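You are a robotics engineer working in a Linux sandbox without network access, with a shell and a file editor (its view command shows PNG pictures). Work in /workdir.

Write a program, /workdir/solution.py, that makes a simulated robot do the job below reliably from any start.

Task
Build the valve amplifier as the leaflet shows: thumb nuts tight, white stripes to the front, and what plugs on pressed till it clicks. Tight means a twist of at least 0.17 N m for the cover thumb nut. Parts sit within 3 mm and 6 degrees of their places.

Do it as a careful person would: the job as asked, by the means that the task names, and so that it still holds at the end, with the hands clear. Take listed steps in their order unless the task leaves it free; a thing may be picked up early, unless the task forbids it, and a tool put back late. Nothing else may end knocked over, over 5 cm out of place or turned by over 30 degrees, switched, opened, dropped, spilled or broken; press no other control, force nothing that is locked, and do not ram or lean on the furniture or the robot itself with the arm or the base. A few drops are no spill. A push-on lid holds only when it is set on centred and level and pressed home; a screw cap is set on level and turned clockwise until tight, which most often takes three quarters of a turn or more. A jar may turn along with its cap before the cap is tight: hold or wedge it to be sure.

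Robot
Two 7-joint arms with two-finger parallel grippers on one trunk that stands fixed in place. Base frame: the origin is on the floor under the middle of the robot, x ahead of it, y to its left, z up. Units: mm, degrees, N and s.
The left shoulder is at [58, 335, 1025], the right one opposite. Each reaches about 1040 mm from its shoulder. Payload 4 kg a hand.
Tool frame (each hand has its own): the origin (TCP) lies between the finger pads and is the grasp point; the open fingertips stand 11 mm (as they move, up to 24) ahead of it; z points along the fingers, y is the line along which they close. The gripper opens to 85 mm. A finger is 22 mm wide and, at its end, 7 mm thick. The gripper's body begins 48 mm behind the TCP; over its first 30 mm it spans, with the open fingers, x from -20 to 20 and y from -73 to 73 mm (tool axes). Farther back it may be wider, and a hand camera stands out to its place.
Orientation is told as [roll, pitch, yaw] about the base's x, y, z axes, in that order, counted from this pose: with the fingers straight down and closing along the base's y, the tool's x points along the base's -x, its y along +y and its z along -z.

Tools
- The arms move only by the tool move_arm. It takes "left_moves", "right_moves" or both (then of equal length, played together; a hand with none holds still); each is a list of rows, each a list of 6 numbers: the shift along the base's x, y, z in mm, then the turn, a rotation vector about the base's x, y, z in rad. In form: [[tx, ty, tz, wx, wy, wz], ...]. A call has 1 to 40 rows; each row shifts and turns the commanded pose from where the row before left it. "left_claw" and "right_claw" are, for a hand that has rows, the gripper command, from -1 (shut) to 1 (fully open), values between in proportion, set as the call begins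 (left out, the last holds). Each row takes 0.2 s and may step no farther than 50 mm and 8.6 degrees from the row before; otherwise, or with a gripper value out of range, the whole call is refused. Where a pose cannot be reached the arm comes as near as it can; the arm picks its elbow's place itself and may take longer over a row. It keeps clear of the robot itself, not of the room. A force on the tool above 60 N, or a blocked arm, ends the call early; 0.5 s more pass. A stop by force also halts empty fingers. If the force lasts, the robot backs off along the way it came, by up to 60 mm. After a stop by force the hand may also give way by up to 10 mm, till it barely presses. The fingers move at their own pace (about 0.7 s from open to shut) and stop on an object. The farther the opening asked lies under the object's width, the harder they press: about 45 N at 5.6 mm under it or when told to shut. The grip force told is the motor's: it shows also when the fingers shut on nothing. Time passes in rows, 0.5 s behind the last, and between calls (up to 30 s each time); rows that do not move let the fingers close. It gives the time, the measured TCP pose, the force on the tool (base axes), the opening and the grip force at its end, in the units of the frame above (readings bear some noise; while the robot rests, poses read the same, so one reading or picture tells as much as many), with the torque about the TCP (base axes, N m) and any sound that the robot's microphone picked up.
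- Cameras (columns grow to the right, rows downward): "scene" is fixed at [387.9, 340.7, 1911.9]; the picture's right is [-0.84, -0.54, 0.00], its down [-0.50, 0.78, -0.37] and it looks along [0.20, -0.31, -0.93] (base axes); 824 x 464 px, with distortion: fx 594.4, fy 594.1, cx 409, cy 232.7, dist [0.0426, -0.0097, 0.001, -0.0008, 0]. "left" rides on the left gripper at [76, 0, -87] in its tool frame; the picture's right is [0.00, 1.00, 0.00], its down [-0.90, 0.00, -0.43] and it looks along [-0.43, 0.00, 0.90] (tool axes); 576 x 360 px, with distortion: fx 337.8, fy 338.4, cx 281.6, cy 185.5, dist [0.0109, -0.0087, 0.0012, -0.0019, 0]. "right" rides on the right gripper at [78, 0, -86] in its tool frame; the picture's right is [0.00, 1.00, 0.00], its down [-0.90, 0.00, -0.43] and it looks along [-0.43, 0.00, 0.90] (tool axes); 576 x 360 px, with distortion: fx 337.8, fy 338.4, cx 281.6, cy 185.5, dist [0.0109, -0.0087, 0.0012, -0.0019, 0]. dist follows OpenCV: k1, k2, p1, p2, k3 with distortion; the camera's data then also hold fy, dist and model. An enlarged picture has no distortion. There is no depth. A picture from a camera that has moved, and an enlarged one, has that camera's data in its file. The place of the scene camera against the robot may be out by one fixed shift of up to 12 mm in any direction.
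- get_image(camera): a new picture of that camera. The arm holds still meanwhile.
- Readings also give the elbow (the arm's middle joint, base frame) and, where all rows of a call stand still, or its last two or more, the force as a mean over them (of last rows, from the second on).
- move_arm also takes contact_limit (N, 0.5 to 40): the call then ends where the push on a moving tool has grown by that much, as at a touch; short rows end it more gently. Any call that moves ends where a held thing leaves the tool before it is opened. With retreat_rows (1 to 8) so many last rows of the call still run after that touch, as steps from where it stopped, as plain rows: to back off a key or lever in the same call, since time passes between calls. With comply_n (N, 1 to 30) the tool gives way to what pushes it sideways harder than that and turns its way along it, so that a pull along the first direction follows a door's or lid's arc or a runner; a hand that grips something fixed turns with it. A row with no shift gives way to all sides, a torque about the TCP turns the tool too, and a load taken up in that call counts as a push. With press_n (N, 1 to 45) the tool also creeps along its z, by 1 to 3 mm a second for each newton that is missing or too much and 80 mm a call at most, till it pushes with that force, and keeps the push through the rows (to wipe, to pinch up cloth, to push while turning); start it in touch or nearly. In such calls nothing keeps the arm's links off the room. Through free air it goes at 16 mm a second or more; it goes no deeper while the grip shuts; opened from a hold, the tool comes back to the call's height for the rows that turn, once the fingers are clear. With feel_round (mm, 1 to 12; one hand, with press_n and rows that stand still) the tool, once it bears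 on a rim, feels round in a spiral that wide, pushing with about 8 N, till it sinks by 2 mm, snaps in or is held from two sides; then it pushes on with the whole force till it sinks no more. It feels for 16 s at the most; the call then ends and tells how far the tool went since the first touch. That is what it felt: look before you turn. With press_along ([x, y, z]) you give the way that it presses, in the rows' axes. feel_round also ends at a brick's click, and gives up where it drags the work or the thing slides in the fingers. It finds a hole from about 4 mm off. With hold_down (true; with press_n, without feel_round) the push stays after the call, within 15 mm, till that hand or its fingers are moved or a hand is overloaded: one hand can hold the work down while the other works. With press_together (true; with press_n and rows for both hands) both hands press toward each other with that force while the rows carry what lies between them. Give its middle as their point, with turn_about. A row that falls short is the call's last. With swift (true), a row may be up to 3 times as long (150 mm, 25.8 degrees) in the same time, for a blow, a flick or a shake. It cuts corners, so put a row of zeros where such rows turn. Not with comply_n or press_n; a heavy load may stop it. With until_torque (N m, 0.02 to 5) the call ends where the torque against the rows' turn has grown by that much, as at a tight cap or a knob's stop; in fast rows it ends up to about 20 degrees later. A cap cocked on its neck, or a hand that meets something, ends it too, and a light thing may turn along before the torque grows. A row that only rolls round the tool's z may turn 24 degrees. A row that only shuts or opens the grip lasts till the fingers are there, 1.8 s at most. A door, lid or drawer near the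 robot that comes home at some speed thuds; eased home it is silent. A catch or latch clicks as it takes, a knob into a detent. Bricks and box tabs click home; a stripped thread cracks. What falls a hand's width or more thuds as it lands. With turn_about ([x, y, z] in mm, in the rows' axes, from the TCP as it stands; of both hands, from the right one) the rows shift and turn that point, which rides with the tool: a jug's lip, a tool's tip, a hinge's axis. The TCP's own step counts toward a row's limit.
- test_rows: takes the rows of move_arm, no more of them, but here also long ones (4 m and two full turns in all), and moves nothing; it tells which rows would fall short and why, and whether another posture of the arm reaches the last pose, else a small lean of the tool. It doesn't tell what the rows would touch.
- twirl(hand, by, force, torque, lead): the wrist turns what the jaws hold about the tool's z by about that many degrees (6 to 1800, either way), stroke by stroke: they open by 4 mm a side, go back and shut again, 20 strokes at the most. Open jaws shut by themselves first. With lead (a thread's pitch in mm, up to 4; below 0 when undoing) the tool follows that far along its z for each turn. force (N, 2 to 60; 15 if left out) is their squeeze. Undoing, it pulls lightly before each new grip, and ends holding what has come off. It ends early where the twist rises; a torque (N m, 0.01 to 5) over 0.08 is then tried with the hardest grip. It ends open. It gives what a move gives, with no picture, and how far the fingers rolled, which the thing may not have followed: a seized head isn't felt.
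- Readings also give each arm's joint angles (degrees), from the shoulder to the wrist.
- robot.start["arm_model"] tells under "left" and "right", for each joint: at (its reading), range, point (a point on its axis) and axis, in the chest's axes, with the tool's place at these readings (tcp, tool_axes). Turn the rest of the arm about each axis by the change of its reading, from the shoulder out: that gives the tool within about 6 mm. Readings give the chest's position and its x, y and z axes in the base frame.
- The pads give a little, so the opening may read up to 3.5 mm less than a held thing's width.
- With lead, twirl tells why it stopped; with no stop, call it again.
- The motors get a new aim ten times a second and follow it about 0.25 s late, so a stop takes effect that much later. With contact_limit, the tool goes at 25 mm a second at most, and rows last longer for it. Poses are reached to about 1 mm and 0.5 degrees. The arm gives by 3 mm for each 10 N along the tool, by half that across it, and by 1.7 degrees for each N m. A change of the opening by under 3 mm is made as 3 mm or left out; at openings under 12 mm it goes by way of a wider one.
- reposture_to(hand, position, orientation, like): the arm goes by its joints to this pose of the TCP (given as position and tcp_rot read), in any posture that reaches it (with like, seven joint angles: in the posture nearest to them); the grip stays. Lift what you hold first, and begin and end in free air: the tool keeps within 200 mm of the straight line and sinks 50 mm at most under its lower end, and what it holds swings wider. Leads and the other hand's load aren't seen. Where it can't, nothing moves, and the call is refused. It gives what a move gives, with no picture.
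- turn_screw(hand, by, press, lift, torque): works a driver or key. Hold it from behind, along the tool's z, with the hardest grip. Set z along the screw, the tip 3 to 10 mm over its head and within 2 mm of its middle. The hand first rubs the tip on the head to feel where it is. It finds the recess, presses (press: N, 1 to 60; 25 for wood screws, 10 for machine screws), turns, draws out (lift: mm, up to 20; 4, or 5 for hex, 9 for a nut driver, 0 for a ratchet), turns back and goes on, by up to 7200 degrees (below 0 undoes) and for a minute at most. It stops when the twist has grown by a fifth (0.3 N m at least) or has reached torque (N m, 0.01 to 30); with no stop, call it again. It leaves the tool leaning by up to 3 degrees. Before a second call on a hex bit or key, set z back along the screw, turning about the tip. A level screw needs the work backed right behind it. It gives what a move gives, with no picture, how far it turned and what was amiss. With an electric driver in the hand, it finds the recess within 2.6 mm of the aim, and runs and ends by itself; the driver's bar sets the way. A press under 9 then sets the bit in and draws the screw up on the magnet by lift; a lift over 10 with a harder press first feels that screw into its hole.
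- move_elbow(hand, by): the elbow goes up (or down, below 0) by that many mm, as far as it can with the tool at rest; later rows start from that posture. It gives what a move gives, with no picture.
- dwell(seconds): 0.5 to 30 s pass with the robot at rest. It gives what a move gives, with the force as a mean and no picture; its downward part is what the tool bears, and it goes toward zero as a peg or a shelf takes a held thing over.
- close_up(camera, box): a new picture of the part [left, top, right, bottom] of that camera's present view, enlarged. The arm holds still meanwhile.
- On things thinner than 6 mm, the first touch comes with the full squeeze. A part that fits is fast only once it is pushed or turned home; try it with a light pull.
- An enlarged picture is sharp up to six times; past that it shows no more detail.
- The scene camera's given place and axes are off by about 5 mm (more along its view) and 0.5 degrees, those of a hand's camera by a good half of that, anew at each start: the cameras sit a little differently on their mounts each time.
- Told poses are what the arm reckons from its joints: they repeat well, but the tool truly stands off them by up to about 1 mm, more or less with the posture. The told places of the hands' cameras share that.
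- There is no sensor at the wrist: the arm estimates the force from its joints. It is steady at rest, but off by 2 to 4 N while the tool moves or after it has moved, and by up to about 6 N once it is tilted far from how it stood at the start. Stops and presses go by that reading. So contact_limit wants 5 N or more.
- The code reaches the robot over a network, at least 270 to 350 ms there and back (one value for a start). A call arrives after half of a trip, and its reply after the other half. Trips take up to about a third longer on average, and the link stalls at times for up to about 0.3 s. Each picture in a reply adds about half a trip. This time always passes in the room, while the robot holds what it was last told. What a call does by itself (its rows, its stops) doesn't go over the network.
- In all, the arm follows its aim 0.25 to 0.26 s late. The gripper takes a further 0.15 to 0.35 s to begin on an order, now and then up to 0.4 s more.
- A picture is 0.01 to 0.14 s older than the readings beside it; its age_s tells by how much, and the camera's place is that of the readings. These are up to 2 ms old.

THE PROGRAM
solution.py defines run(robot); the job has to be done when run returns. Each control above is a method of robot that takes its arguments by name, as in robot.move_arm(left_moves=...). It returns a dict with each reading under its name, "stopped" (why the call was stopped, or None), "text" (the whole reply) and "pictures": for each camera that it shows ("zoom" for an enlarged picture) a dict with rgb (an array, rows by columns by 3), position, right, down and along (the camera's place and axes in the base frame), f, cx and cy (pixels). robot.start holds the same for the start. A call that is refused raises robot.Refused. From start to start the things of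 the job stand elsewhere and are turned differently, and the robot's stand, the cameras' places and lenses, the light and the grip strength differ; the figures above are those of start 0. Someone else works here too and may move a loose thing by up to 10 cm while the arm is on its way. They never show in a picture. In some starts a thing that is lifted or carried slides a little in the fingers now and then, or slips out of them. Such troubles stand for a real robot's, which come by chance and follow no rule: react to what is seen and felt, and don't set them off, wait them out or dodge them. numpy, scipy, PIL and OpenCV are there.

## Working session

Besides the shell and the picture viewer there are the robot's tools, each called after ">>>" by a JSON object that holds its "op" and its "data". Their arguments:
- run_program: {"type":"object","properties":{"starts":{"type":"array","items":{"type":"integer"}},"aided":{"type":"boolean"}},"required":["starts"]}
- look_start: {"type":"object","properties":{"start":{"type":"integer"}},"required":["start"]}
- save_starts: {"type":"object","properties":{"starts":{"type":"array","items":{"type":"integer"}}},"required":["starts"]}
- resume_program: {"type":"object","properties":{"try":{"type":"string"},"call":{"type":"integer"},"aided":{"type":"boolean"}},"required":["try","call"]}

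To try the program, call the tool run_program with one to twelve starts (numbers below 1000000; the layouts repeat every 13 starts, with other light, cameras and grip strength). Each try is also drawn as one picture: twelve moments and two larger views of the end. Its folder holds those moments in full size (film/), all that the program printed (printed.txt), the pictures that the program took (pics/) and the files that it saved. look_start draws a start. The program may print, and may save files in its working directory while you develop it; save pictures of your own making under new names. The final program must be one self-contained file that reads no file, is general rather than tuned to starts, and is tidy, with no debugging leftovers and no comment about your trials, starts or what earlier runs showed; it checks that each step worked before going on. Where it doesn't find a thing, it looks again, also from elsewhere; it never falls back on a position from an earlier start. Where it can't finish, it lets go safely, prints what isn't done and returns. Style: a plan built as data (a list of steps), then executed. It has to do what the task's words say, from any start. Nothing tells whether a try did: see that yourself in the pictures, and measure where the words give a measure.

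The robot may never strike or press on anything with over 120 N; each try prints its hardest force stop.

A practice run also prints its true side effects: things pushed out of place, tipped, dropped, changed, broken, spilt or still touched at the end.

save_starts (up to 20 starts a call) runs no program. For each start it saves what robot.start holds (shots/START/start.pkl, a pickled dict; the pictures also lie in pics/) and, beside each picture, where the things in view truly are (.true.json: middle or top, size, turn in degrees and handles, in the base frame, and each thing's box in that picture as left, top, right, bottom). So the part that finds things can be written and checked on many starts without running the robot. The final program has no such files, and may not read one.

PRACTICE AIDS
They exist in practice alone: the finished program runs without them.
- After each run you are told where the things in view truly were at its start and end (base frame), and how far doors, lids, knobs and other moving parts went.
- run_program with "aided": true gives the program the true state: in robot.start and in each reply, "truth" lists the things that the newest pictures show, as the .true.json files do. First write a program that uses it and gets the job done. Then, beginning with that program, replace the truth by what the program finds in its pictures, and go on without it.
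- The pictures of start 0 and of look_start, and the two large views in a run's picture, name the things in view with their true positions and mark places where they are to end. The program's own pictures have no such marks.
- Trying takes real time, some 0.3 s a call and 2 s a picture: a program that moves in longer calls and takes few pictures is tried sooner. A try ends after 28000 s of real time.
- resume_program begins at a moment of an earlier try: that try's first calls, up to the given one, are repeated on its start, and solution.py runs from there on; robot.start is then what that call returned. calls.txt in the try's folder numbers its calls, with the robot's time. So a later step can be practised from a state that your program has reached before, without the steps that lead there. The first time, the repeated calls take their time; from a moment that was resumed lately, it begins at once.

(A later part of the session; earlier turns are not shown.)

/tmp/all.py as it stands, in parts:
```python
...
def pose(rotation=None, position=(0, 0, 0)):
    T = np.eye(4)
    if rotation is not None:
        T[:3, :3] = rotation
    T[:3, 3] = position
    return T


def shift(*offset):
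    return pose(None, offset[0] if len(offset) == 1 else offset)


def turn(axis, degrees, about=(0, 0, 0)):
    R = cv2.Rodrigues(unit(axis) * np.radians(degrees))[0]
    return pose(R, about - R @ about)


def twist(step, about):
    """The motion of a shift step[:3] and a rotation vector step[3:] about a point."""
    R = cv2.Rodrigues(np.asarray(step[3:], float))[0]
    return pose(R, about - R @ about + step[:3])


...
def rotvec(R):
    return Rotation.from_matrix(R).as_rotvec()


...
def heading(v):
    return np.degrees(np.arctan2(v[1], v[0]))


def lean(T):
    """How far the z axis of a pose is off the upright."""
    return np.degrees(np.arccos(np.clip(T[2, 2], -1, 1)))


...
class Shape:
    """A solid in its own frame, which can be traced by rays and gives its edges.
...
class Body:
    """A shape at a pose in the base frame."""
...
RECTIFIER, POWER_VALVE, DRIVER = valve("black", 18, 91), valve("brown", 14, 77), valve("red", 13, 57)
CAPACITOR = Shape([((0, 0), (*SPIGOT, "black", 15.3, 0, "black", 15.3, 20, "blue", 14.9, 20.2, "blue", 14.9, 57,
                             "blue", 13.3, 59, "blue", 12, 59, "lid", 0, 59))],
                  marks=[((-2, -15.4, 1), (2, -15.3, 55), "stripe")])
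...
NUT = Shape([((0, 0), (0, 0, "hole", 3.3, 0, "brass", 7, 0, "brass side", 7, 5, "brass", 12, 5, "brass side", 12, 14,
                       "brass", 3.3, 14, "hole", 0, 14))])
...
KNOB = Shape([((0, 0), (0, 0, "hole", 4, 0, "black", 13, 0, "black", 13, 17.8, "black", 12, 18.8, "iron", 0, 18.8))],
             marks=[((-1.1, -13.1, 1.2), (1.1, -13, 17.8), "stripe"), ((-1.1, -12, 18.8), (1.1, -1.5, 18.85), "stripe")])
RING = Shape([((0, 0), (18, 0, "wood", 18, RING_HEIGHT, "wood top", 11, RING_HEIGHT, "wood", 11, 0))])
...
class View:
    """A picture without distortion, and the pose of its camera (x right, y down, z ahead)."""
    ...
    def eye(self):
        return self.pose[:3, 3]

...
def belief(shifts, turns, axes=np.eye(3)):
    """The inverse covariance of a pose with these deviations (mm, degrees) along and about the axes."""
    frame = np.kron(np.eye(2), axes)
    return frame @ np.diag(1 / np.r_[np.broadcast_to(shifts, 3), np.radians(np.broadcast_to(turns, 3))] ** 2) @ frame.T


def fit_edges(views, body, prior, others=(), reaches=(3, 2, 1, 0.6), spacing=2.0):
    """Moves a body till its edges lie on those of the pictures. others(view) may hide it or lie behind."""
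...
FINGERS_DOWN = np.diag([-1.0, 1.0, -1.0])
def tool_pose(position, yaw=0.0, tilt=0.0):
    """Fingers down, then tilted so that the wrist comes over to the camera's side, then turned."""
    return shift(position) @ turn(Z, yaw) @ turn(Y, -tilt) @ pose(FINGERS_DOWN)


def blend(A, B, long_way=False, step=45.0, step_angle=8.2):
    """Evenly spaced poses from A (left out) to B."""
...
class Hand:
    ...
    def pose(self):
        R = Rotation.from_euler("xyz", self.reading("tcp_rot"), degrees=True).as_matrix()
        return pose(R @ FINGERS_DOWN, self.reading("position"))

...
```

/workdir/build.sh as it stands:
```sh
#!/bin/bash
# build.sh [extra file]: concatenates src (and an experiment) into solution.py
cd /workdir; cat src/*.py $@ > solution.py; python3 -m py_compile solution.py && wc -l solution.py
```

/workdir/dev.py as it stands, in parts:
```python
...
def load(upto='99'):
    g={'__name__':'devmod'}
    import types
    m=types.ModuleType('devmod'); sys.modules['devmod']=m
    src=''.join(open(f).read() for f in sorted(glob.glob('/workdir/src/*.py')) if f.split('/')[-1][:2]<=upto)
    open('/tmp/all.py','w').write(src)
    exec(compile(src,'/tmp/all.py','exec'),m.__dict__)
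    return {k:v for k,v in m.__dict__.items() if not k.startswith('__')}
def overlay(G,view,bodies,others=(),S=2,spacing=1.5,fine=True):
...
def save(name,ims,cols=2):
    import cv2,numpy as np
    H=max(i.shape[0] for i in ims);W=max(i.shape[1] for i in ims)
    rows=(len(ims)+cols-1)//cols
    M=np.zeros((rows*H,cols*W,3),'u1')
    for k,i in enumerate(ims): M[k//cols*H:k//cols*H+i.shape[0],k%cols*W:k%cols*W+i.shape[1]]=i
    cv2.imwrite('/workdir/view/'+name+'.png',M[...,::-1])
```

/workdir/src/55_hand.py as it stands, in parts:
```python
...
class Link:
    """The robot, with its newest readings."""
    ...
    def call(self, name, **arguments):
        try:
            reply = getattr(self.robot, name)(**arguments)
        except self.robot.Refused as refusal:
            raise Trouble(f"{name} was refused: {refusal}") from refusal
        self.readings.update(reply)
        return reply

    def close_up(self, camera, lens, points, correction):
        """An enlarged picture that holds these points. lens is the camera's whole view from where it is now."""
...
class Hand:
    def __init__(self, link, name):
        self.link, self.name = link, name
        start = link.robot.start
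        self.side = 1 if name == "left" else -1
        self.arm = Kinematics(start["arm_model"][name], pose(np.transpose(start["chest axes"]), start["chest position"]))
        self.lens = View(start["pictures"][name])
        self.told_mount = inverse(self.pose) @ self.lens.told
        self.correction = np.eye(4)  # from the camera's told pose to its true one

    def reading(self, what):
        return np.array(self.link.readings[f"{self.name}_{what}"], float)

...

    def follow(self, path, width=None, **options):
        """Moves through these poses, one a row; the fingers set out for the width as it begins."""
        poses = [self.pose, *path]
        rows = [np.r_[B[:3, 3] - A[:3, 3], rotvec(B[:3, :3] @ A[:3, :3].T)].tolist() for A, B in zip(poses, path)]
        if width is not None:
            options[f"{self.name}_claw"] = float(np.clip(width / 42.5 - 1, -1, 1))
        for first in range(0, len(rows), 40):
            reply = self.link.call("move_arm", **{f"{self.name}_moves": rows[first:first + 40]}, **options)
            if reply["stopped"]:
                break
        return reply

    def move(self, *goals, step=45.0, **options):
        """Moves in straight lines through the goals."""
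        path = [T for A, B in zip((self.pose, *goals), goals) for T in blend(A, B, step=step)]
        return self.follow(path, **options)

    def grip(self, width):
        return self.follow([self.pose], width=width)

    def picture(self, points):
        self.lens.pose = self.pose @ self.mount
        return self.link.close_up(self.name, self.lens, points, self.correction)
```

View /workdir/view/parts1.png

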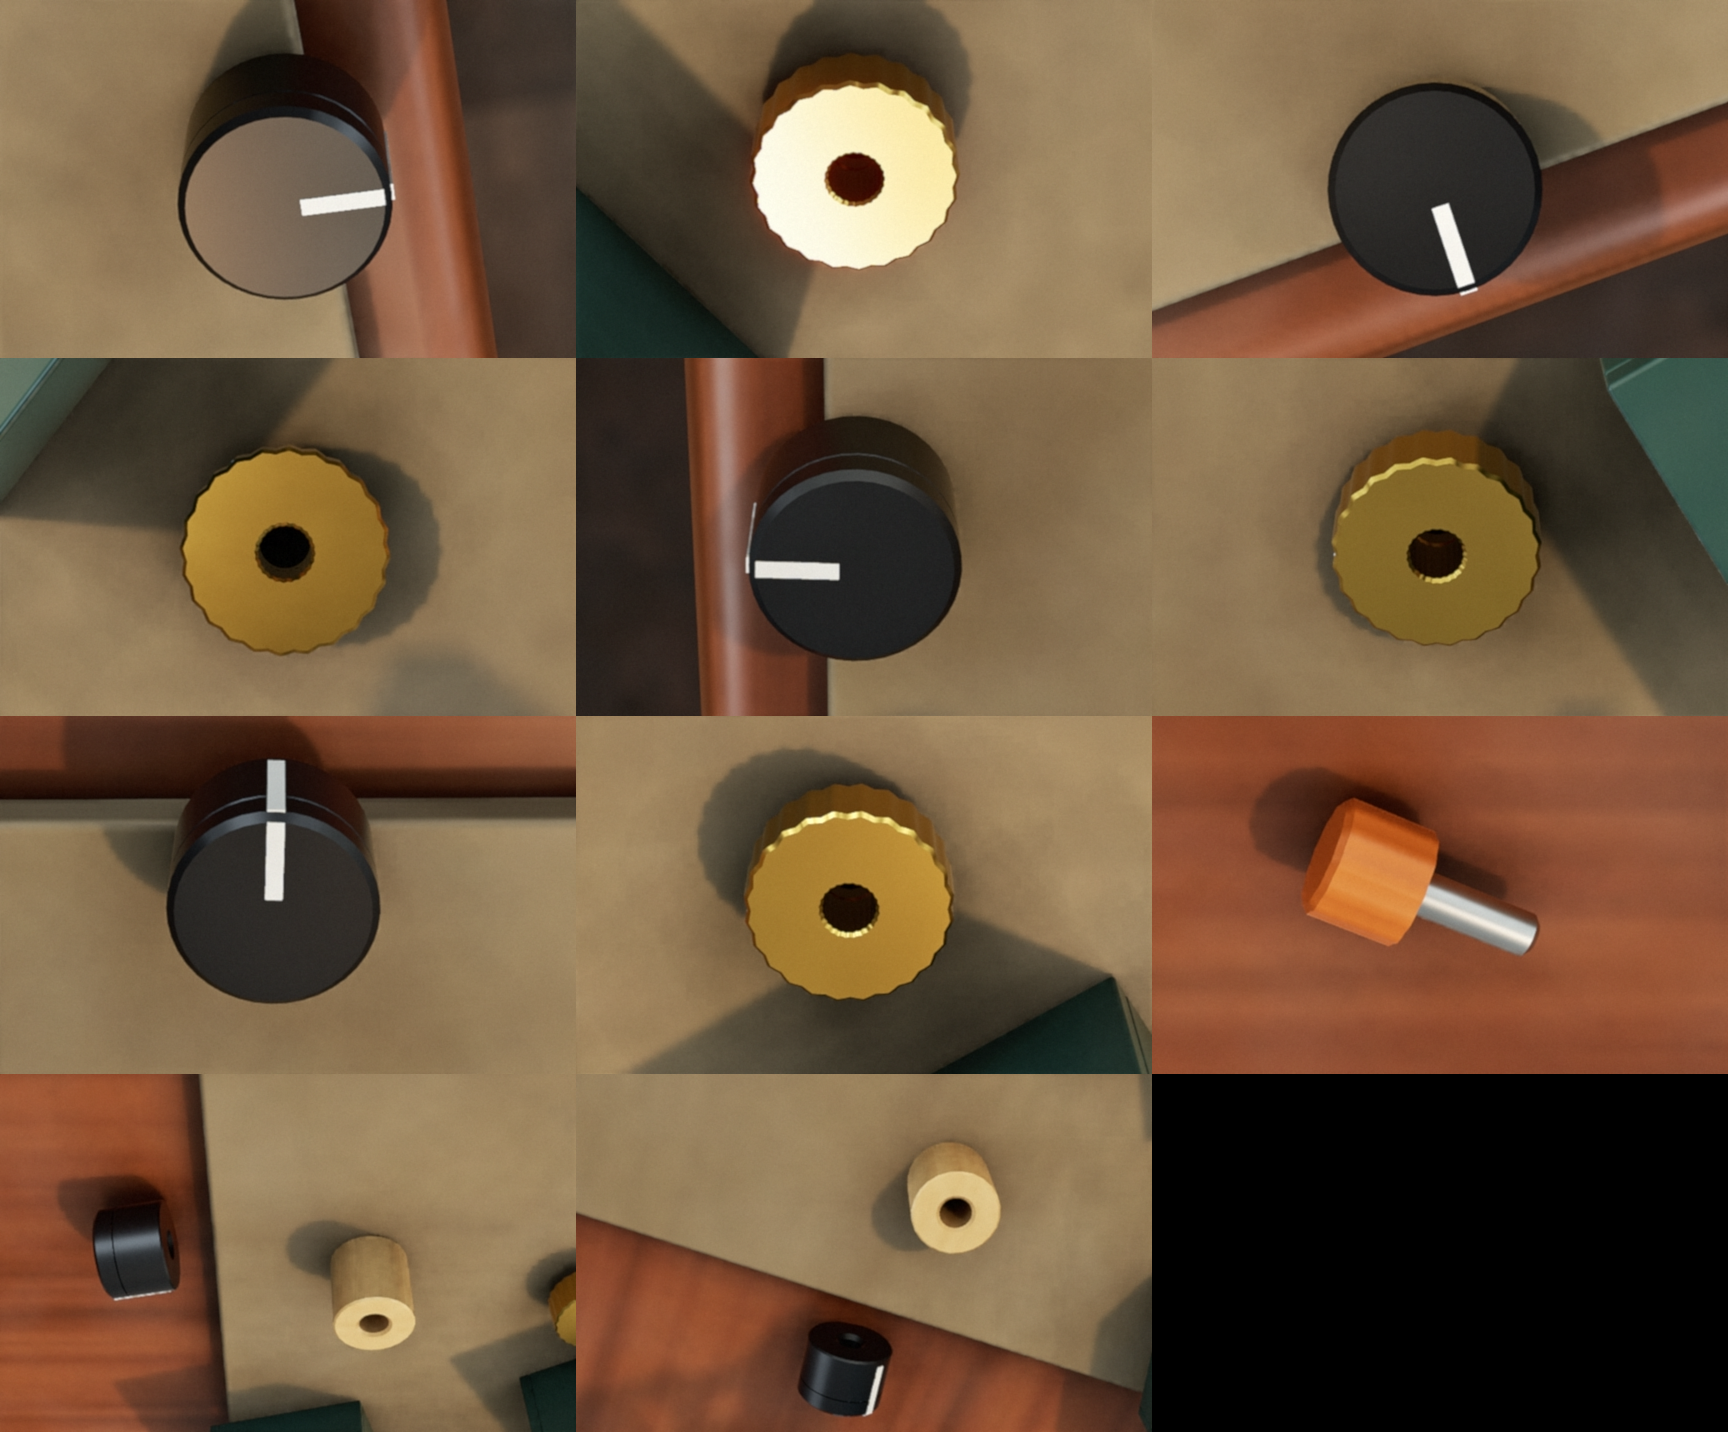

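View /workdir/view/parts2.png

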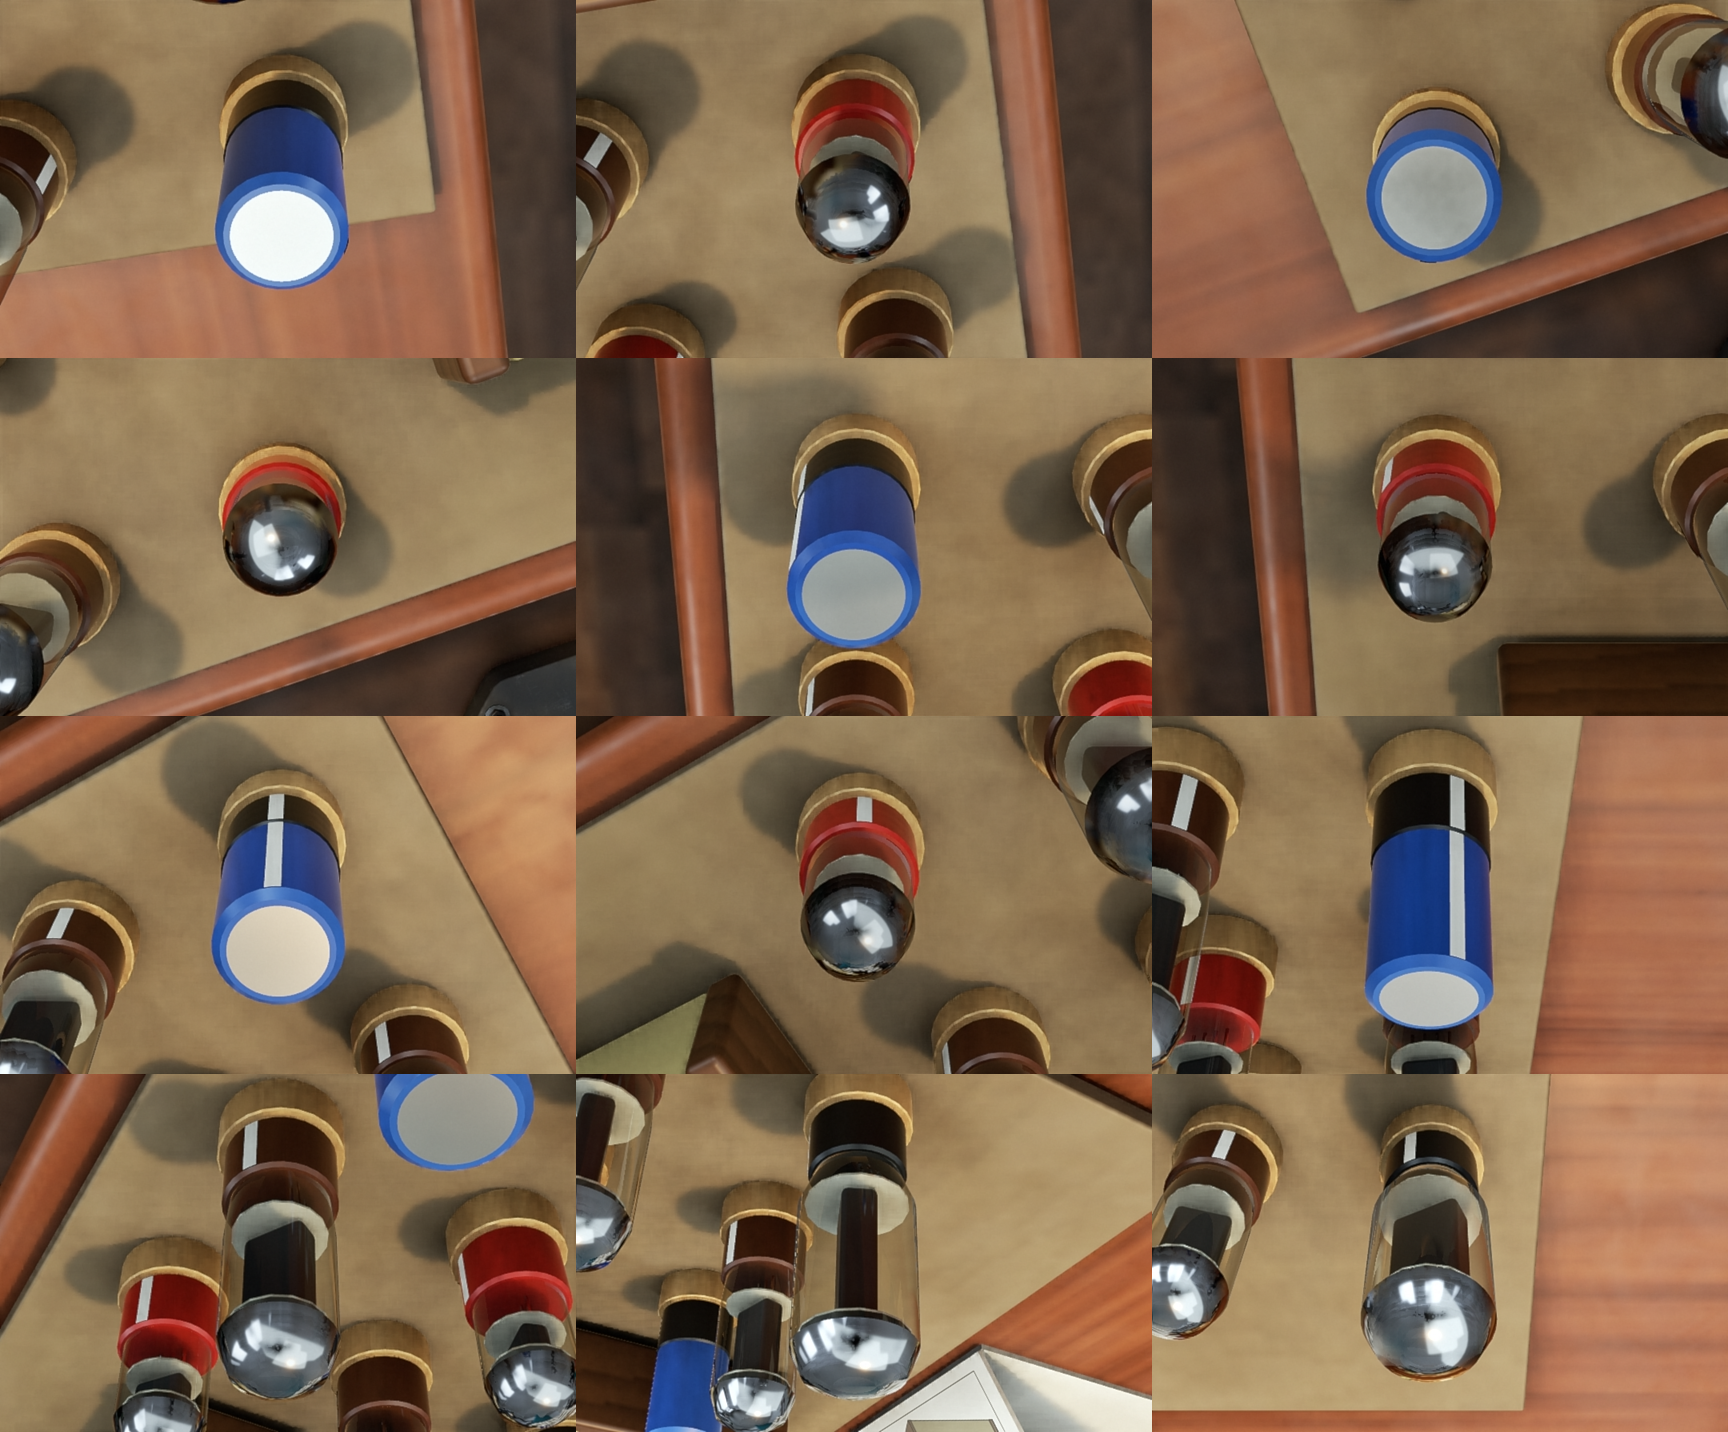

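```bash
cd /workdir && cat > t6.py <<'EOF'
from ba import *
D=pickle.load(open('runs/009_start1/cal.pkl','rb'))
mounts=pickle.load(open('data/mounts1.pkl','rb'))
print(mounts)
ground=Body(Shape(boxes=[((533,-430,750),(850,380,761),'mat','mat')]),np.eye(4))
table=Body(Shape(boxes=[((520,-900,700),(1200,900,750),'table','table')]),np.eye(4))
ims=[]
def each(tag,S,T0,extra=()):
    for d in D:
        if d['tag']!=tag: continue
        v=View(d['pic'],twist(mounts[d['hand']],np.zeros(3)))
        f=max([fit_edges([v],Body(S,shift(dx,dy,0)@T0),belief((5,5,.01),(.01,.01,10)),lambda v:[ground,table,*extra],reaches=(3,2,1,.6),spacing=1.5) for dx,dy in ((0,0),(3,0),(-3,0),(0,3),(0,-3))],key=lambda f:f.support)
        print(tag,round(f.support,2),'yaw',round(heading(-d['pose'][:3,0])),'tilt',round(lean(d['pose']@pose(FINGERS_DOWN))),(f.pose[:3,3]-T0[:3,3]).round(2),round(heading(f.pose[:3,0]),1))
        ims.append(overlay(G,v,[Body(S,f.pose)],[ground,table,*extra],S=1))
each('knob',KNOB,shift(539,-320,761)@turn(Z,-92))
each('nut',NUT,shift(690,-303,761))
each('cap',CAPACITOR,shift(575,335,776)@turn(Z,-115),[Body(RING,shift(575,335,761))])
each('driver',DRIVER,shift(575,195,776)@turn(Z,-125),[Body(RING,shift(575,195,761))])
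each('power',POWER_VALVE,shift(575,265,776)@turn(Z,-120),[Body(RING,shift(575,265,761))])
each('rect',RECTIFIER,shift(735,335,776)@turn(Z,-65),[Body(RING,shift(735,335,761))])
save('fit',ims,4)
EOF
python3 t6.py
```

```text
{'left': array([ 2.49470786e+00,  2.12455453e+00,  3.67748536e+00, -9.63560895e-04,
       -1.03372246e-03, -4.77246314e-03]), 'right': array([2.04293696e+00, 5.72026467e-01, 2.01265474e+00, 1.70019341e-03,
       6.80460082e-04, 1.32668438e-03])}
knob 0.97 yaw 80 tilt 0 [-1.18 -0.21 -0.  ] -92.6
knob 0.9 yaw 160 tilt 20 [-0.25 -0.57 -0.  ] -92.0
knob 0.69 yaw -90 tilt 0 [ 0.05  0.35 -0.  ] -91.2
knob 0.75 yaw 0 tilt 0 [-0.62  0.58 -0.  ] -91.9
nut 0.57 yaw 80 tilt 0 [-1.37 -0.91  0.  ] -0.0
nut 0.67 yaw 160 tilt 20 [ 0.01 -0.71  0.  ] 0.1
nut 0.47 yaw -90 tilt 0 [-0.98  1.18  0.  ] -0.1
nut 0.43 yaw 0 tilt 0 [-0.94  0.34  0.  ] -0.0
cap 0.82 yaw 80 tilt 0 [-0.45 -0.77  0.  ] -114.5
cap 0.83 yaw 160 tilt 15 [ 0.18 -1.21  0.  ] -113.0
cap 0.85 yaw -90 tilt 0 [0.71 0.14 0.  ] -117.3
cap 0.87 yaw -30 tilt 0 [-0.03  0.29  0.  ] -115.2
cap 0.8 yaw 0 tilt 25 [-0.58 -0.16  0.  ] -114.7
driver 0.72 yaw 80 tilt 0 [-0.43 -1.02  0.  ] -125.0
driver 0.63 yaw 160 tilt 15 [-1.43 -0.61 -0.  ] -125.0
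driver 0.81 yaw -90 tilt 1 [ 0.75  0.13 -0.  ] -125.1
driver 0.76 yaw -30 tilt 0 [ 0.13  0.51 -0.  ] -124.9
power 0.79 yaw -60 tilt 20 [0.13 0.44 0.  ] -119.7
rect 0.84 yaw -60 tilt 30 [-0.11  0.64 -0.  ] -68.4
rect 0.84 yaw 0 tilt 10 [ 0.11 -0.02  0.  ] -64.9
```

View /workdir/view/fit.png

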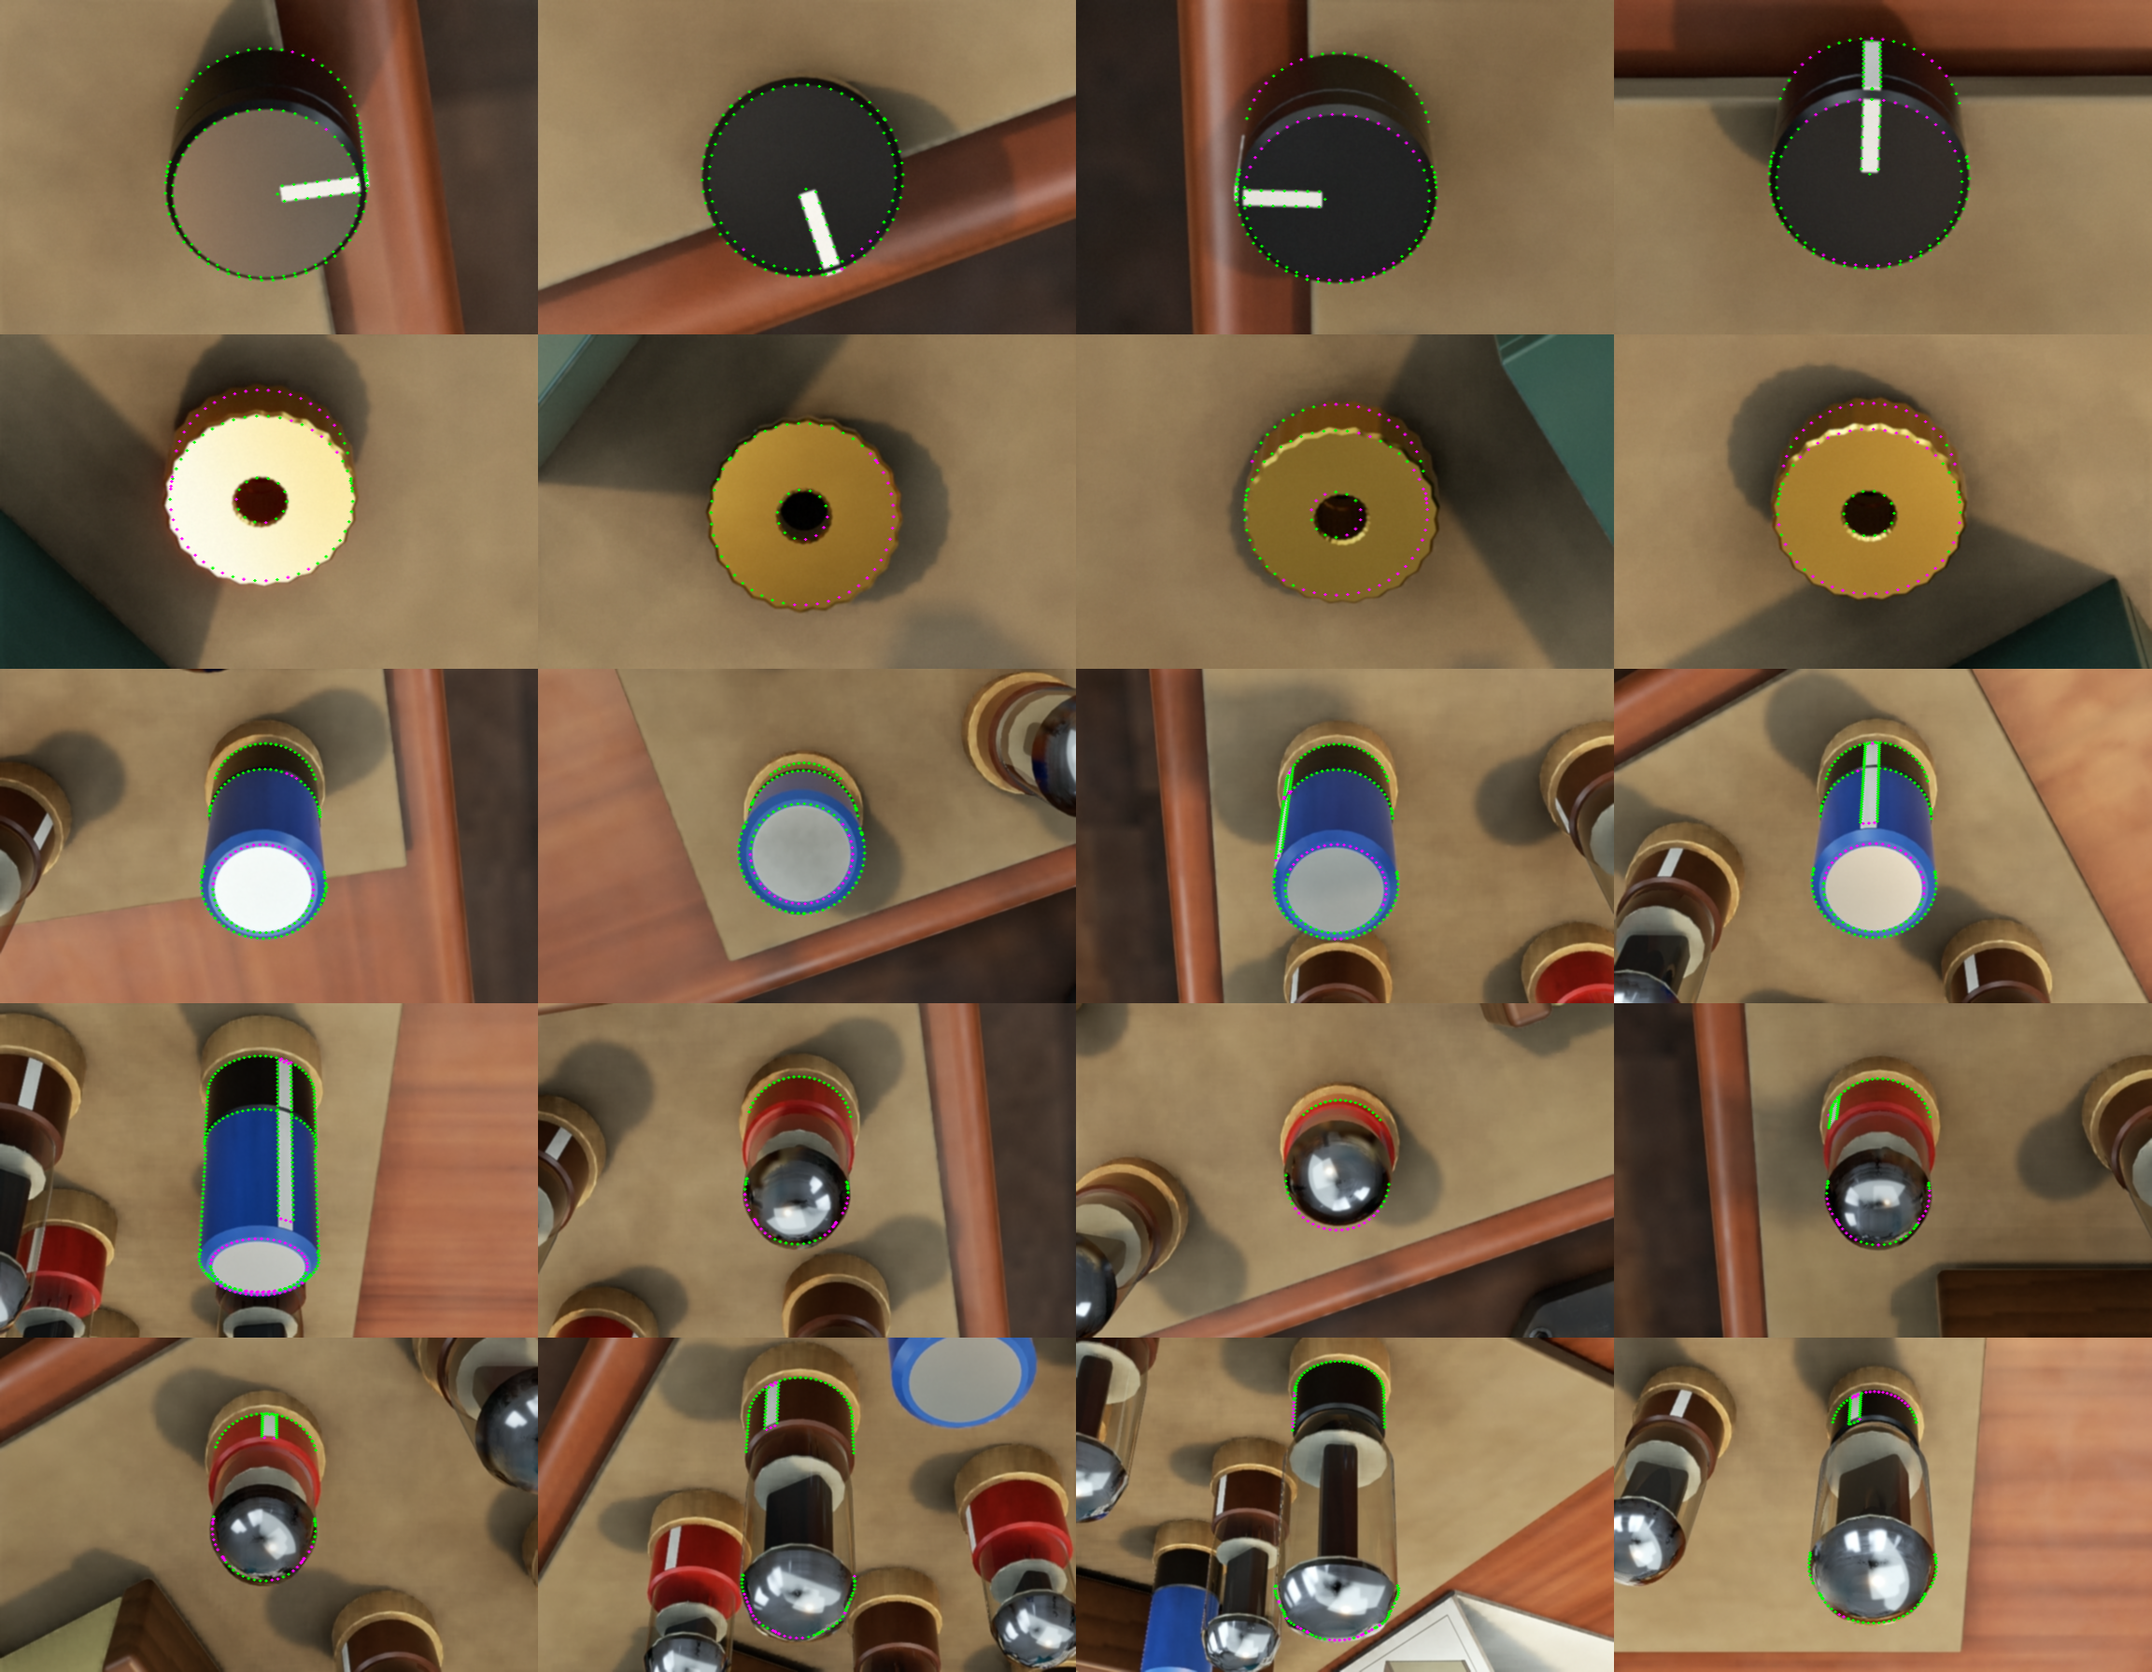

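```bash
cd /workdir && python3 - <<'EOF'
import re
s=open('src/55_hand.py').read()
old=s[s.index("    def follow(self, path"):s.index("    def picture(self")]
new='''    def follow(self, path, width=None, **options):
        """Moves through these poses, one a row; the fingers set out for the width as it begins."""
        if width is not None:
            options[f"{self.name}_claw"] = float(np.clip(width / 42.5 - 1, -1, 1))
        for first in range(0, len(path), 40):
            poses = [self.aim, *path[first:first + 40]]
            rows = [np.r_[B[:3, 3] - A[:3, 3], rotvec(B[:3, :3] @ A[:3, :3].T)].tolist()
                    for A, B in zip(poses, poses[1:])]
            reply = self.link.call("move_arm", **{f"{self.name}_moves": rows}, **options)
            self.aim = self.pose if reply["stopped"] or "press_n" in options else poses[-1]
            if reply["stopped"]:
                break
        return reply

    def move(self, *goals, step=45.0, **options):
        """Moves in straight lines through the goals."""
        path = [T for A, B in zip((self.aim, *goals), goals) for T in blend(A, B, step=step)]
        return self.follow(path, **options)

    def grip(self, width):
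        return self.follow([self.aim], width=width)

'''
s=s.replace(old,new).replace("        self.correction = np.eye(4)  # from","        self.aim = self.pose\n        self.correction = np.eye(4)  # from")
open('src/55_hand.py','w').write(s)
EOF
cat > xlib.py <<'EOF'

import pickle
np.set_printoptions(precision=2,suppress=True,linewidth=200)
class XP:
    def __init__(s,robot,start=None):
        s.robot=robot
        if 'arm_model' not in robot.start:
            base=pickle.load(open('/workdir/shots/%d/start.pkl'%start,'rb')); now=dict(robot.start)
            class R: pass
            r=R(); r.start=base; s.link=Link(robot); s.link.robot=r; s.link.readings=dict(base)
            s.H={n:Hand(s.link,n) for n in ('left','right')}
            s.link.robot=robot; s.link.readings.update(now)
            for h in s.H.values(): h.aim=h.pose
        else:
            s.link=Link(robot); s.H={n:Hand(s.link,n) for n in ('left','right')}
    def truth(s,name,cam='scene'):
        r=s.link.call('get_image',camera=cam)
        out=[t for t in r['truth'] if name in t['name']] if isinstance(r['truth'],list) else [t for t in r['truth']['things'] if name in t['name']]
        for t in out: print('   truth',{k:v for k,v in t.items() if k not in('box','size')})
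        return out
    def say(s,tag,h,r=None):
        T=h.pose
        extra=''
        if r is not None:
            extra=' | '+' ; '.join(l for l in r['text'].split('\n') if not l.startswith(('left_','right_','time','chest','truth')))[:500]
        print(f"{tag}: t={s.link.readings['time']:.1f} p={T[:3,3]} err={T[:3,3]-h.aim[:3,3]} {np.degrees(rotvec(T[:3,:3]@h.aim[:3,:3].T))} F={h.reading('force')} M={h.reading('wrist_torque')} w={h.width} g={h.reading('grasp_force')}{extra}")
    def go(s,h,T,width=None):
        opts=[(h.arm.follow(h.reading('joint angles'),p)[1],p) for p in (blend(h.aim,T),blend(h.aim,T,True))]
        e,p=opts[0] if opts[0][0]>2 else opts[1]
        if e<2: print('HARD',[o[0] for o in opts]); e,p=max(opts,key=lambda o:o[0])
        r=h.follow(p,width=width); return r
    def snap(s,h,P,r=30):
        return h.picture(np.asarray(P,float)+np.vstack([np.eye(3),-np.eye(3)])*r)
    def scene(s,P,r=60):
        lens=View(s.link.call('get_image',camera='scene')['pictures']['scene'])
        return s.link.close_up('scene',lens,np.asarray(P,float)+np.vstack([np.eye(3),-np.eye(3)])*r,np.eye(4))
def up(T,d): return shift(0,0,d)@T
EOF
cat > e2.py <<'EOF'
def run(robot):
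    x=XP(robot); h=x.H['right']; L=x.H['left']
    print(type(robot.start['truth']))
    L.move(tool_pose((380,520,1080)))
    # cover
    G=tool_pose((745,-277,810-14),32,15)
    x.say('hover',h,x.go(h,up(G,80),85))
    x.say('down',h,h.move(G,step=20))
    x.say('settle',h,h.follow([G]*3))
    x.say('grip',h,h.grip(45))
    x.say('lift',h,h.move(up(G,130)))
    x.truth('cover')
    P=tool_pose((762,-138,860-14),0,15)
    x.say('over',h,x.go(h,up(P,80)))
    x.snap(h,[762,-138,860],60)
    x.say('near',h,h.move(up(P,48),step=20,contact_limit=8))
    x.truth('cover')
    x.say('in',h,h.move(up(P,-3),step=5,contact_limit=8))
    x.say('zero',h,h.follow([h.aim]*3))
    x.truth('cover')
    x.say('open',h,h.grip(75))
    x.say('up',h,h.move(up(h.aim,90)))
    x.truth('cover')
    x.snap(h,[762,-138,860],40)
    # nut
    G=tool_pose((690,-235,775+10),0,15)
    x.say('hover',h,x.go(h,up(G,80),40))
    x.say('down',h,h.move(G,step=20))
    x.say('grip',h,h.grip(0))
    x.say('lift',h,h.move(up(G,130)))
    x.snap(h,h.pose[:3,3],30)
    x.truth('nut')
    P=tool_pose((762,-138,860+24),50,15)
    x.say('over',h,x.go(h,up(P,25)))
    x.say('settle',h,h.follow([h.aim]*3))
    x.snap(h,h.pose[:3,3],30)
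    x.truth('nut')
    x.say('in',h,h.move(up(P,-3),step=2,contact_limit=6))
    x.say('zero',h,h.follow([h.aim]*3))
    x.snap(h,h.pose[:3,3],30)
    x.truth('nut')
    c=np.array([762,-138,860.])
    for k in range(8):
        A=h.aim
        x.say('turn',h,h.follow([turn(Z,-a,c)@A for a in np.arange(1,13)*8.],until_torque=0.2))
        x.say(' open',h,h.grip(36))
        x.truth('nut')
        x.say(' back',h,h.move(A))
        x.say(' grip',h,h.grip(0))
    x.say(' open',h,h.grip(36))
    x.say('up',h,h.move(up(h.aim,90)))
    x.snap(h,[762,-138,860],40)
EOF
./build.sh xlib.py e2.py
```

```text
750 solution.py
```

>>> {"op": "run_program", "data": {"starts": [1], "aided": true}}

```text
start 1: the program ran to its end; ended at 137 s after 76 calls; force stops 0; side effects: none; picture: runs/010_start1/film.png
truly, at the start (base frame, mm): amplifier chassis middle [700.0, -20.0, 816.0], turned -90.0 degrees; transformer cover middle [745.0, -277.0, 785.0], turned -58.0 degrees; transformer cover middle [784.0, -387.0, 785.0], turned -73.0 degrees; rectifier valve middle [735.0, 335.0, 815.0], turned -65.0 degrees; power valve middle [575.0, 265.0, 808.0], turned -120.0 degrees; power valve middle [655.0, 335.0, 808.0], turned -80.0 degrees; power valve middle [655.0, 195.0, 808.0], turned -50.0 degrees; power valve middle [735.0, 265.0, 808.0], turned -105.0 degrees; driver valve middle [575.0, 195.0, 798.0], turned -125.0 degrees; driver valve middle [655.0, 265.0, 798.0], turned -70.0 degrees; filter capacitor middle [735.0, 195.0, 799.0], turned -60.0 degrees; filter capacitor middle [575.0, 335.0, 799.0], turned -115.0 degrees; cover thumb nut middle [690.0, -235.0, 768.0], turned -90.0 degrees; cover thumb nut middle [690.0, -303.0, 768.0],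 turned -90.0 degrees; fuse carrier middle [813.0, -491.0, 759.0], turned 154.0 degrees; pointer knob middle [539.0, -320.0, 770.0], turned -92.0 degrees
truly, at the end (base frame, mm): amplifier chassis middle [700.0, -20.0, 816.0], turned -90.0 degrees; transformer cover middle [789.0, -267.0, 785.0], turned -62.0 degrees; transformer cover middle [784.0, -387.0, 785.0], turned -73.0 degrees; rectifier valve middle [735.0, 335.0, 815.0], turned -65.0 degrees; power valve middle [575.0, 265.0, 808.0], turned -120.0 degrees; power valve middle [655.0, 335.0, 808.0], turned -80.0 degrees; power valve middle [655.0, 195.0, 808.0], turned -50.0 degrees; power valve middle [735.0, 265.0, 808.0], turned -105.0 degrees; driver valve middle [575.0, 195.0, 798.0], turned -125.0 degrees; driver valve middle [655.0, 265.0, 798.0], turned -70.0 degrees; filter capacitor middle [735.0, 195.0, 799.0], turned -60.0 degrees; filter capacitor middle [575.0, 335.0, 799.0], turned -115.0 degrees; cover thumb nut middle [762.0, -138.0, 871.0], turned 101.0 degrees; cover thumb nut middle [690.0, -303.0, 768.0], turned -90.0 degrees; fuse carrier middle [813.0, -491.0, 759.0], turned 154.0 degrees; pointer knob middle [539.0, -320.0, 770.0], turned -92.0 degrees
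 the tool's z of: [0.0, -350.0]
 open: t=118.1 p=[ 761.3 -138.6  893.9] err=[ 0.29 -0.7   0.  ] [-0.09 -0.18 40.2 ] F=[-0.4  0.3 -0.9] M=[-0.17 -0.16 -0.06] w=35.7 g=0.0 | right joints allow a turn about the tool's z of: [0.0, -350.0]
   truth {'name': 'cover thumb nut', 'centre': [762.0, -138.0, 872.0], 'yaw': -163.0, 'tilt': 0, 'foot_top_z': [865.0, 879.0]}
   truth {'name': 'cover thumb nut', 'centre': [690.0, -303.0, 768.0], 'yaw': -90.0, 'tilt': 0, 'foot_top_z': [761.0, 775.0]}
 back: t=121.9 p=[ 762.7 -139.9  893.6] err=[ 0.7 -0.9 -0.3] [ 0.06 -0.13 40.17] F=[-1.8 -1.9  0.4] M=[ 0.14 -0.21 -0.1 ] w=35.7 g=0.0 | right joints allow a turn about the tool's z of: [80.0, -270.0]
 grip: t=123.4 p=[ 762.2 -139.6  894.7] err=[ 0.2 -0.6  0.8] [ 0.29 -0.1  40.  ] F=[-4.  -1.9  0.6] M=[ 0.17 -0.22  0.  ] w=25.8 g=52.8 | right joints allow a turn about the tool's z of: [80.0, -270.0]
turn: t=126.7 p=[ 761.2 -139.4  893.9] err=[ 0.19 -1.5   0.  ] [-0.09 -0.18 40.1 ] F=[-2.2  0.2 -0.7] M=[-0.28 -0.34 -0.12] w=25.5 g=52.7 | right joints allow a turn about the tool's z of: [0.0, -350.0]
 open: t=128.2 p=[ 761.7 -138.7  894.1] err=[ 0.69 -0.8   0.2 ] [-0.09 -0.18 40.1 ] F=[-1.6 -0.5 -1. ] M=[-0.13 -0.34  0.15] w=36.4 g=0.1 | right joints allow a turn about the tool's z of: [0.0, -350.0]
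   truth {'name': 'cover thumb nut', 'centre': [762.0, -138.0, 871.0], 'yaw': 101.0, 'tilt': 0, 'foot_top_z': [864.0, 878.0]}
   truth {'name': 'cover thumb nut', 'centre': [690.0, -303.0, 768.0], 'yaw': -90.0, 'tilt': 0, 'foot_top_z': [761.0, 775.0]}
 back: t=132.2 p=[ 762.6 -139.3  894.2] err=[ 0.6 -0.3  0.3] [ 0.1  -0.03 40.2 ] F=[-0.1 -1.6  0.9] M=[0.12 0.05 0.12] w=36.4 g=0.0 | right joints allow a turn about the tool's z of: [80.0, -270.0]
 grip: t=133.7 p=[ 762.3 -139.8  893.9] err=[ 0.3 -0.8  0. ] [ 0.13  0.06 40.13] F=[-0.4 -2.   1.1] M=[0.12 0.28 0.25] w=25.2 g=52.8 | right joints allow a turn about the tool's z of: [80.0, -270.0]
 open: t=135.1 p=[ 763.1 -140.7  893.8] err=[ 1.1 -1.7 -0.1] [ 0.13  0.06 40.23] F=[ 0.  -0.8  1.7] M=[-0.1   0.    0.22] w=36.0 g=0.1 | right joints allow a turn about the tool's z of: [80.0, -270.0]
up: t=136.7 p=[ 761.1 -140.4  917.5] err=[ -0.9  -1.4 -66.4] [ 0.03 -0.22 40.05] F=[-0.5 -0.7  0.4] M=[ 0.17 -0.09  0.05] w=36.0 g=0.1 | right hand out of reach, approached as far as the arm can: row 1 (row 1: joint 4 at its end (1 is at the shoulder); short by 21.0 mm and 0.0 degrees) ; right joints allow a turn about the tool's z of: [70.0, -270.0]
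```

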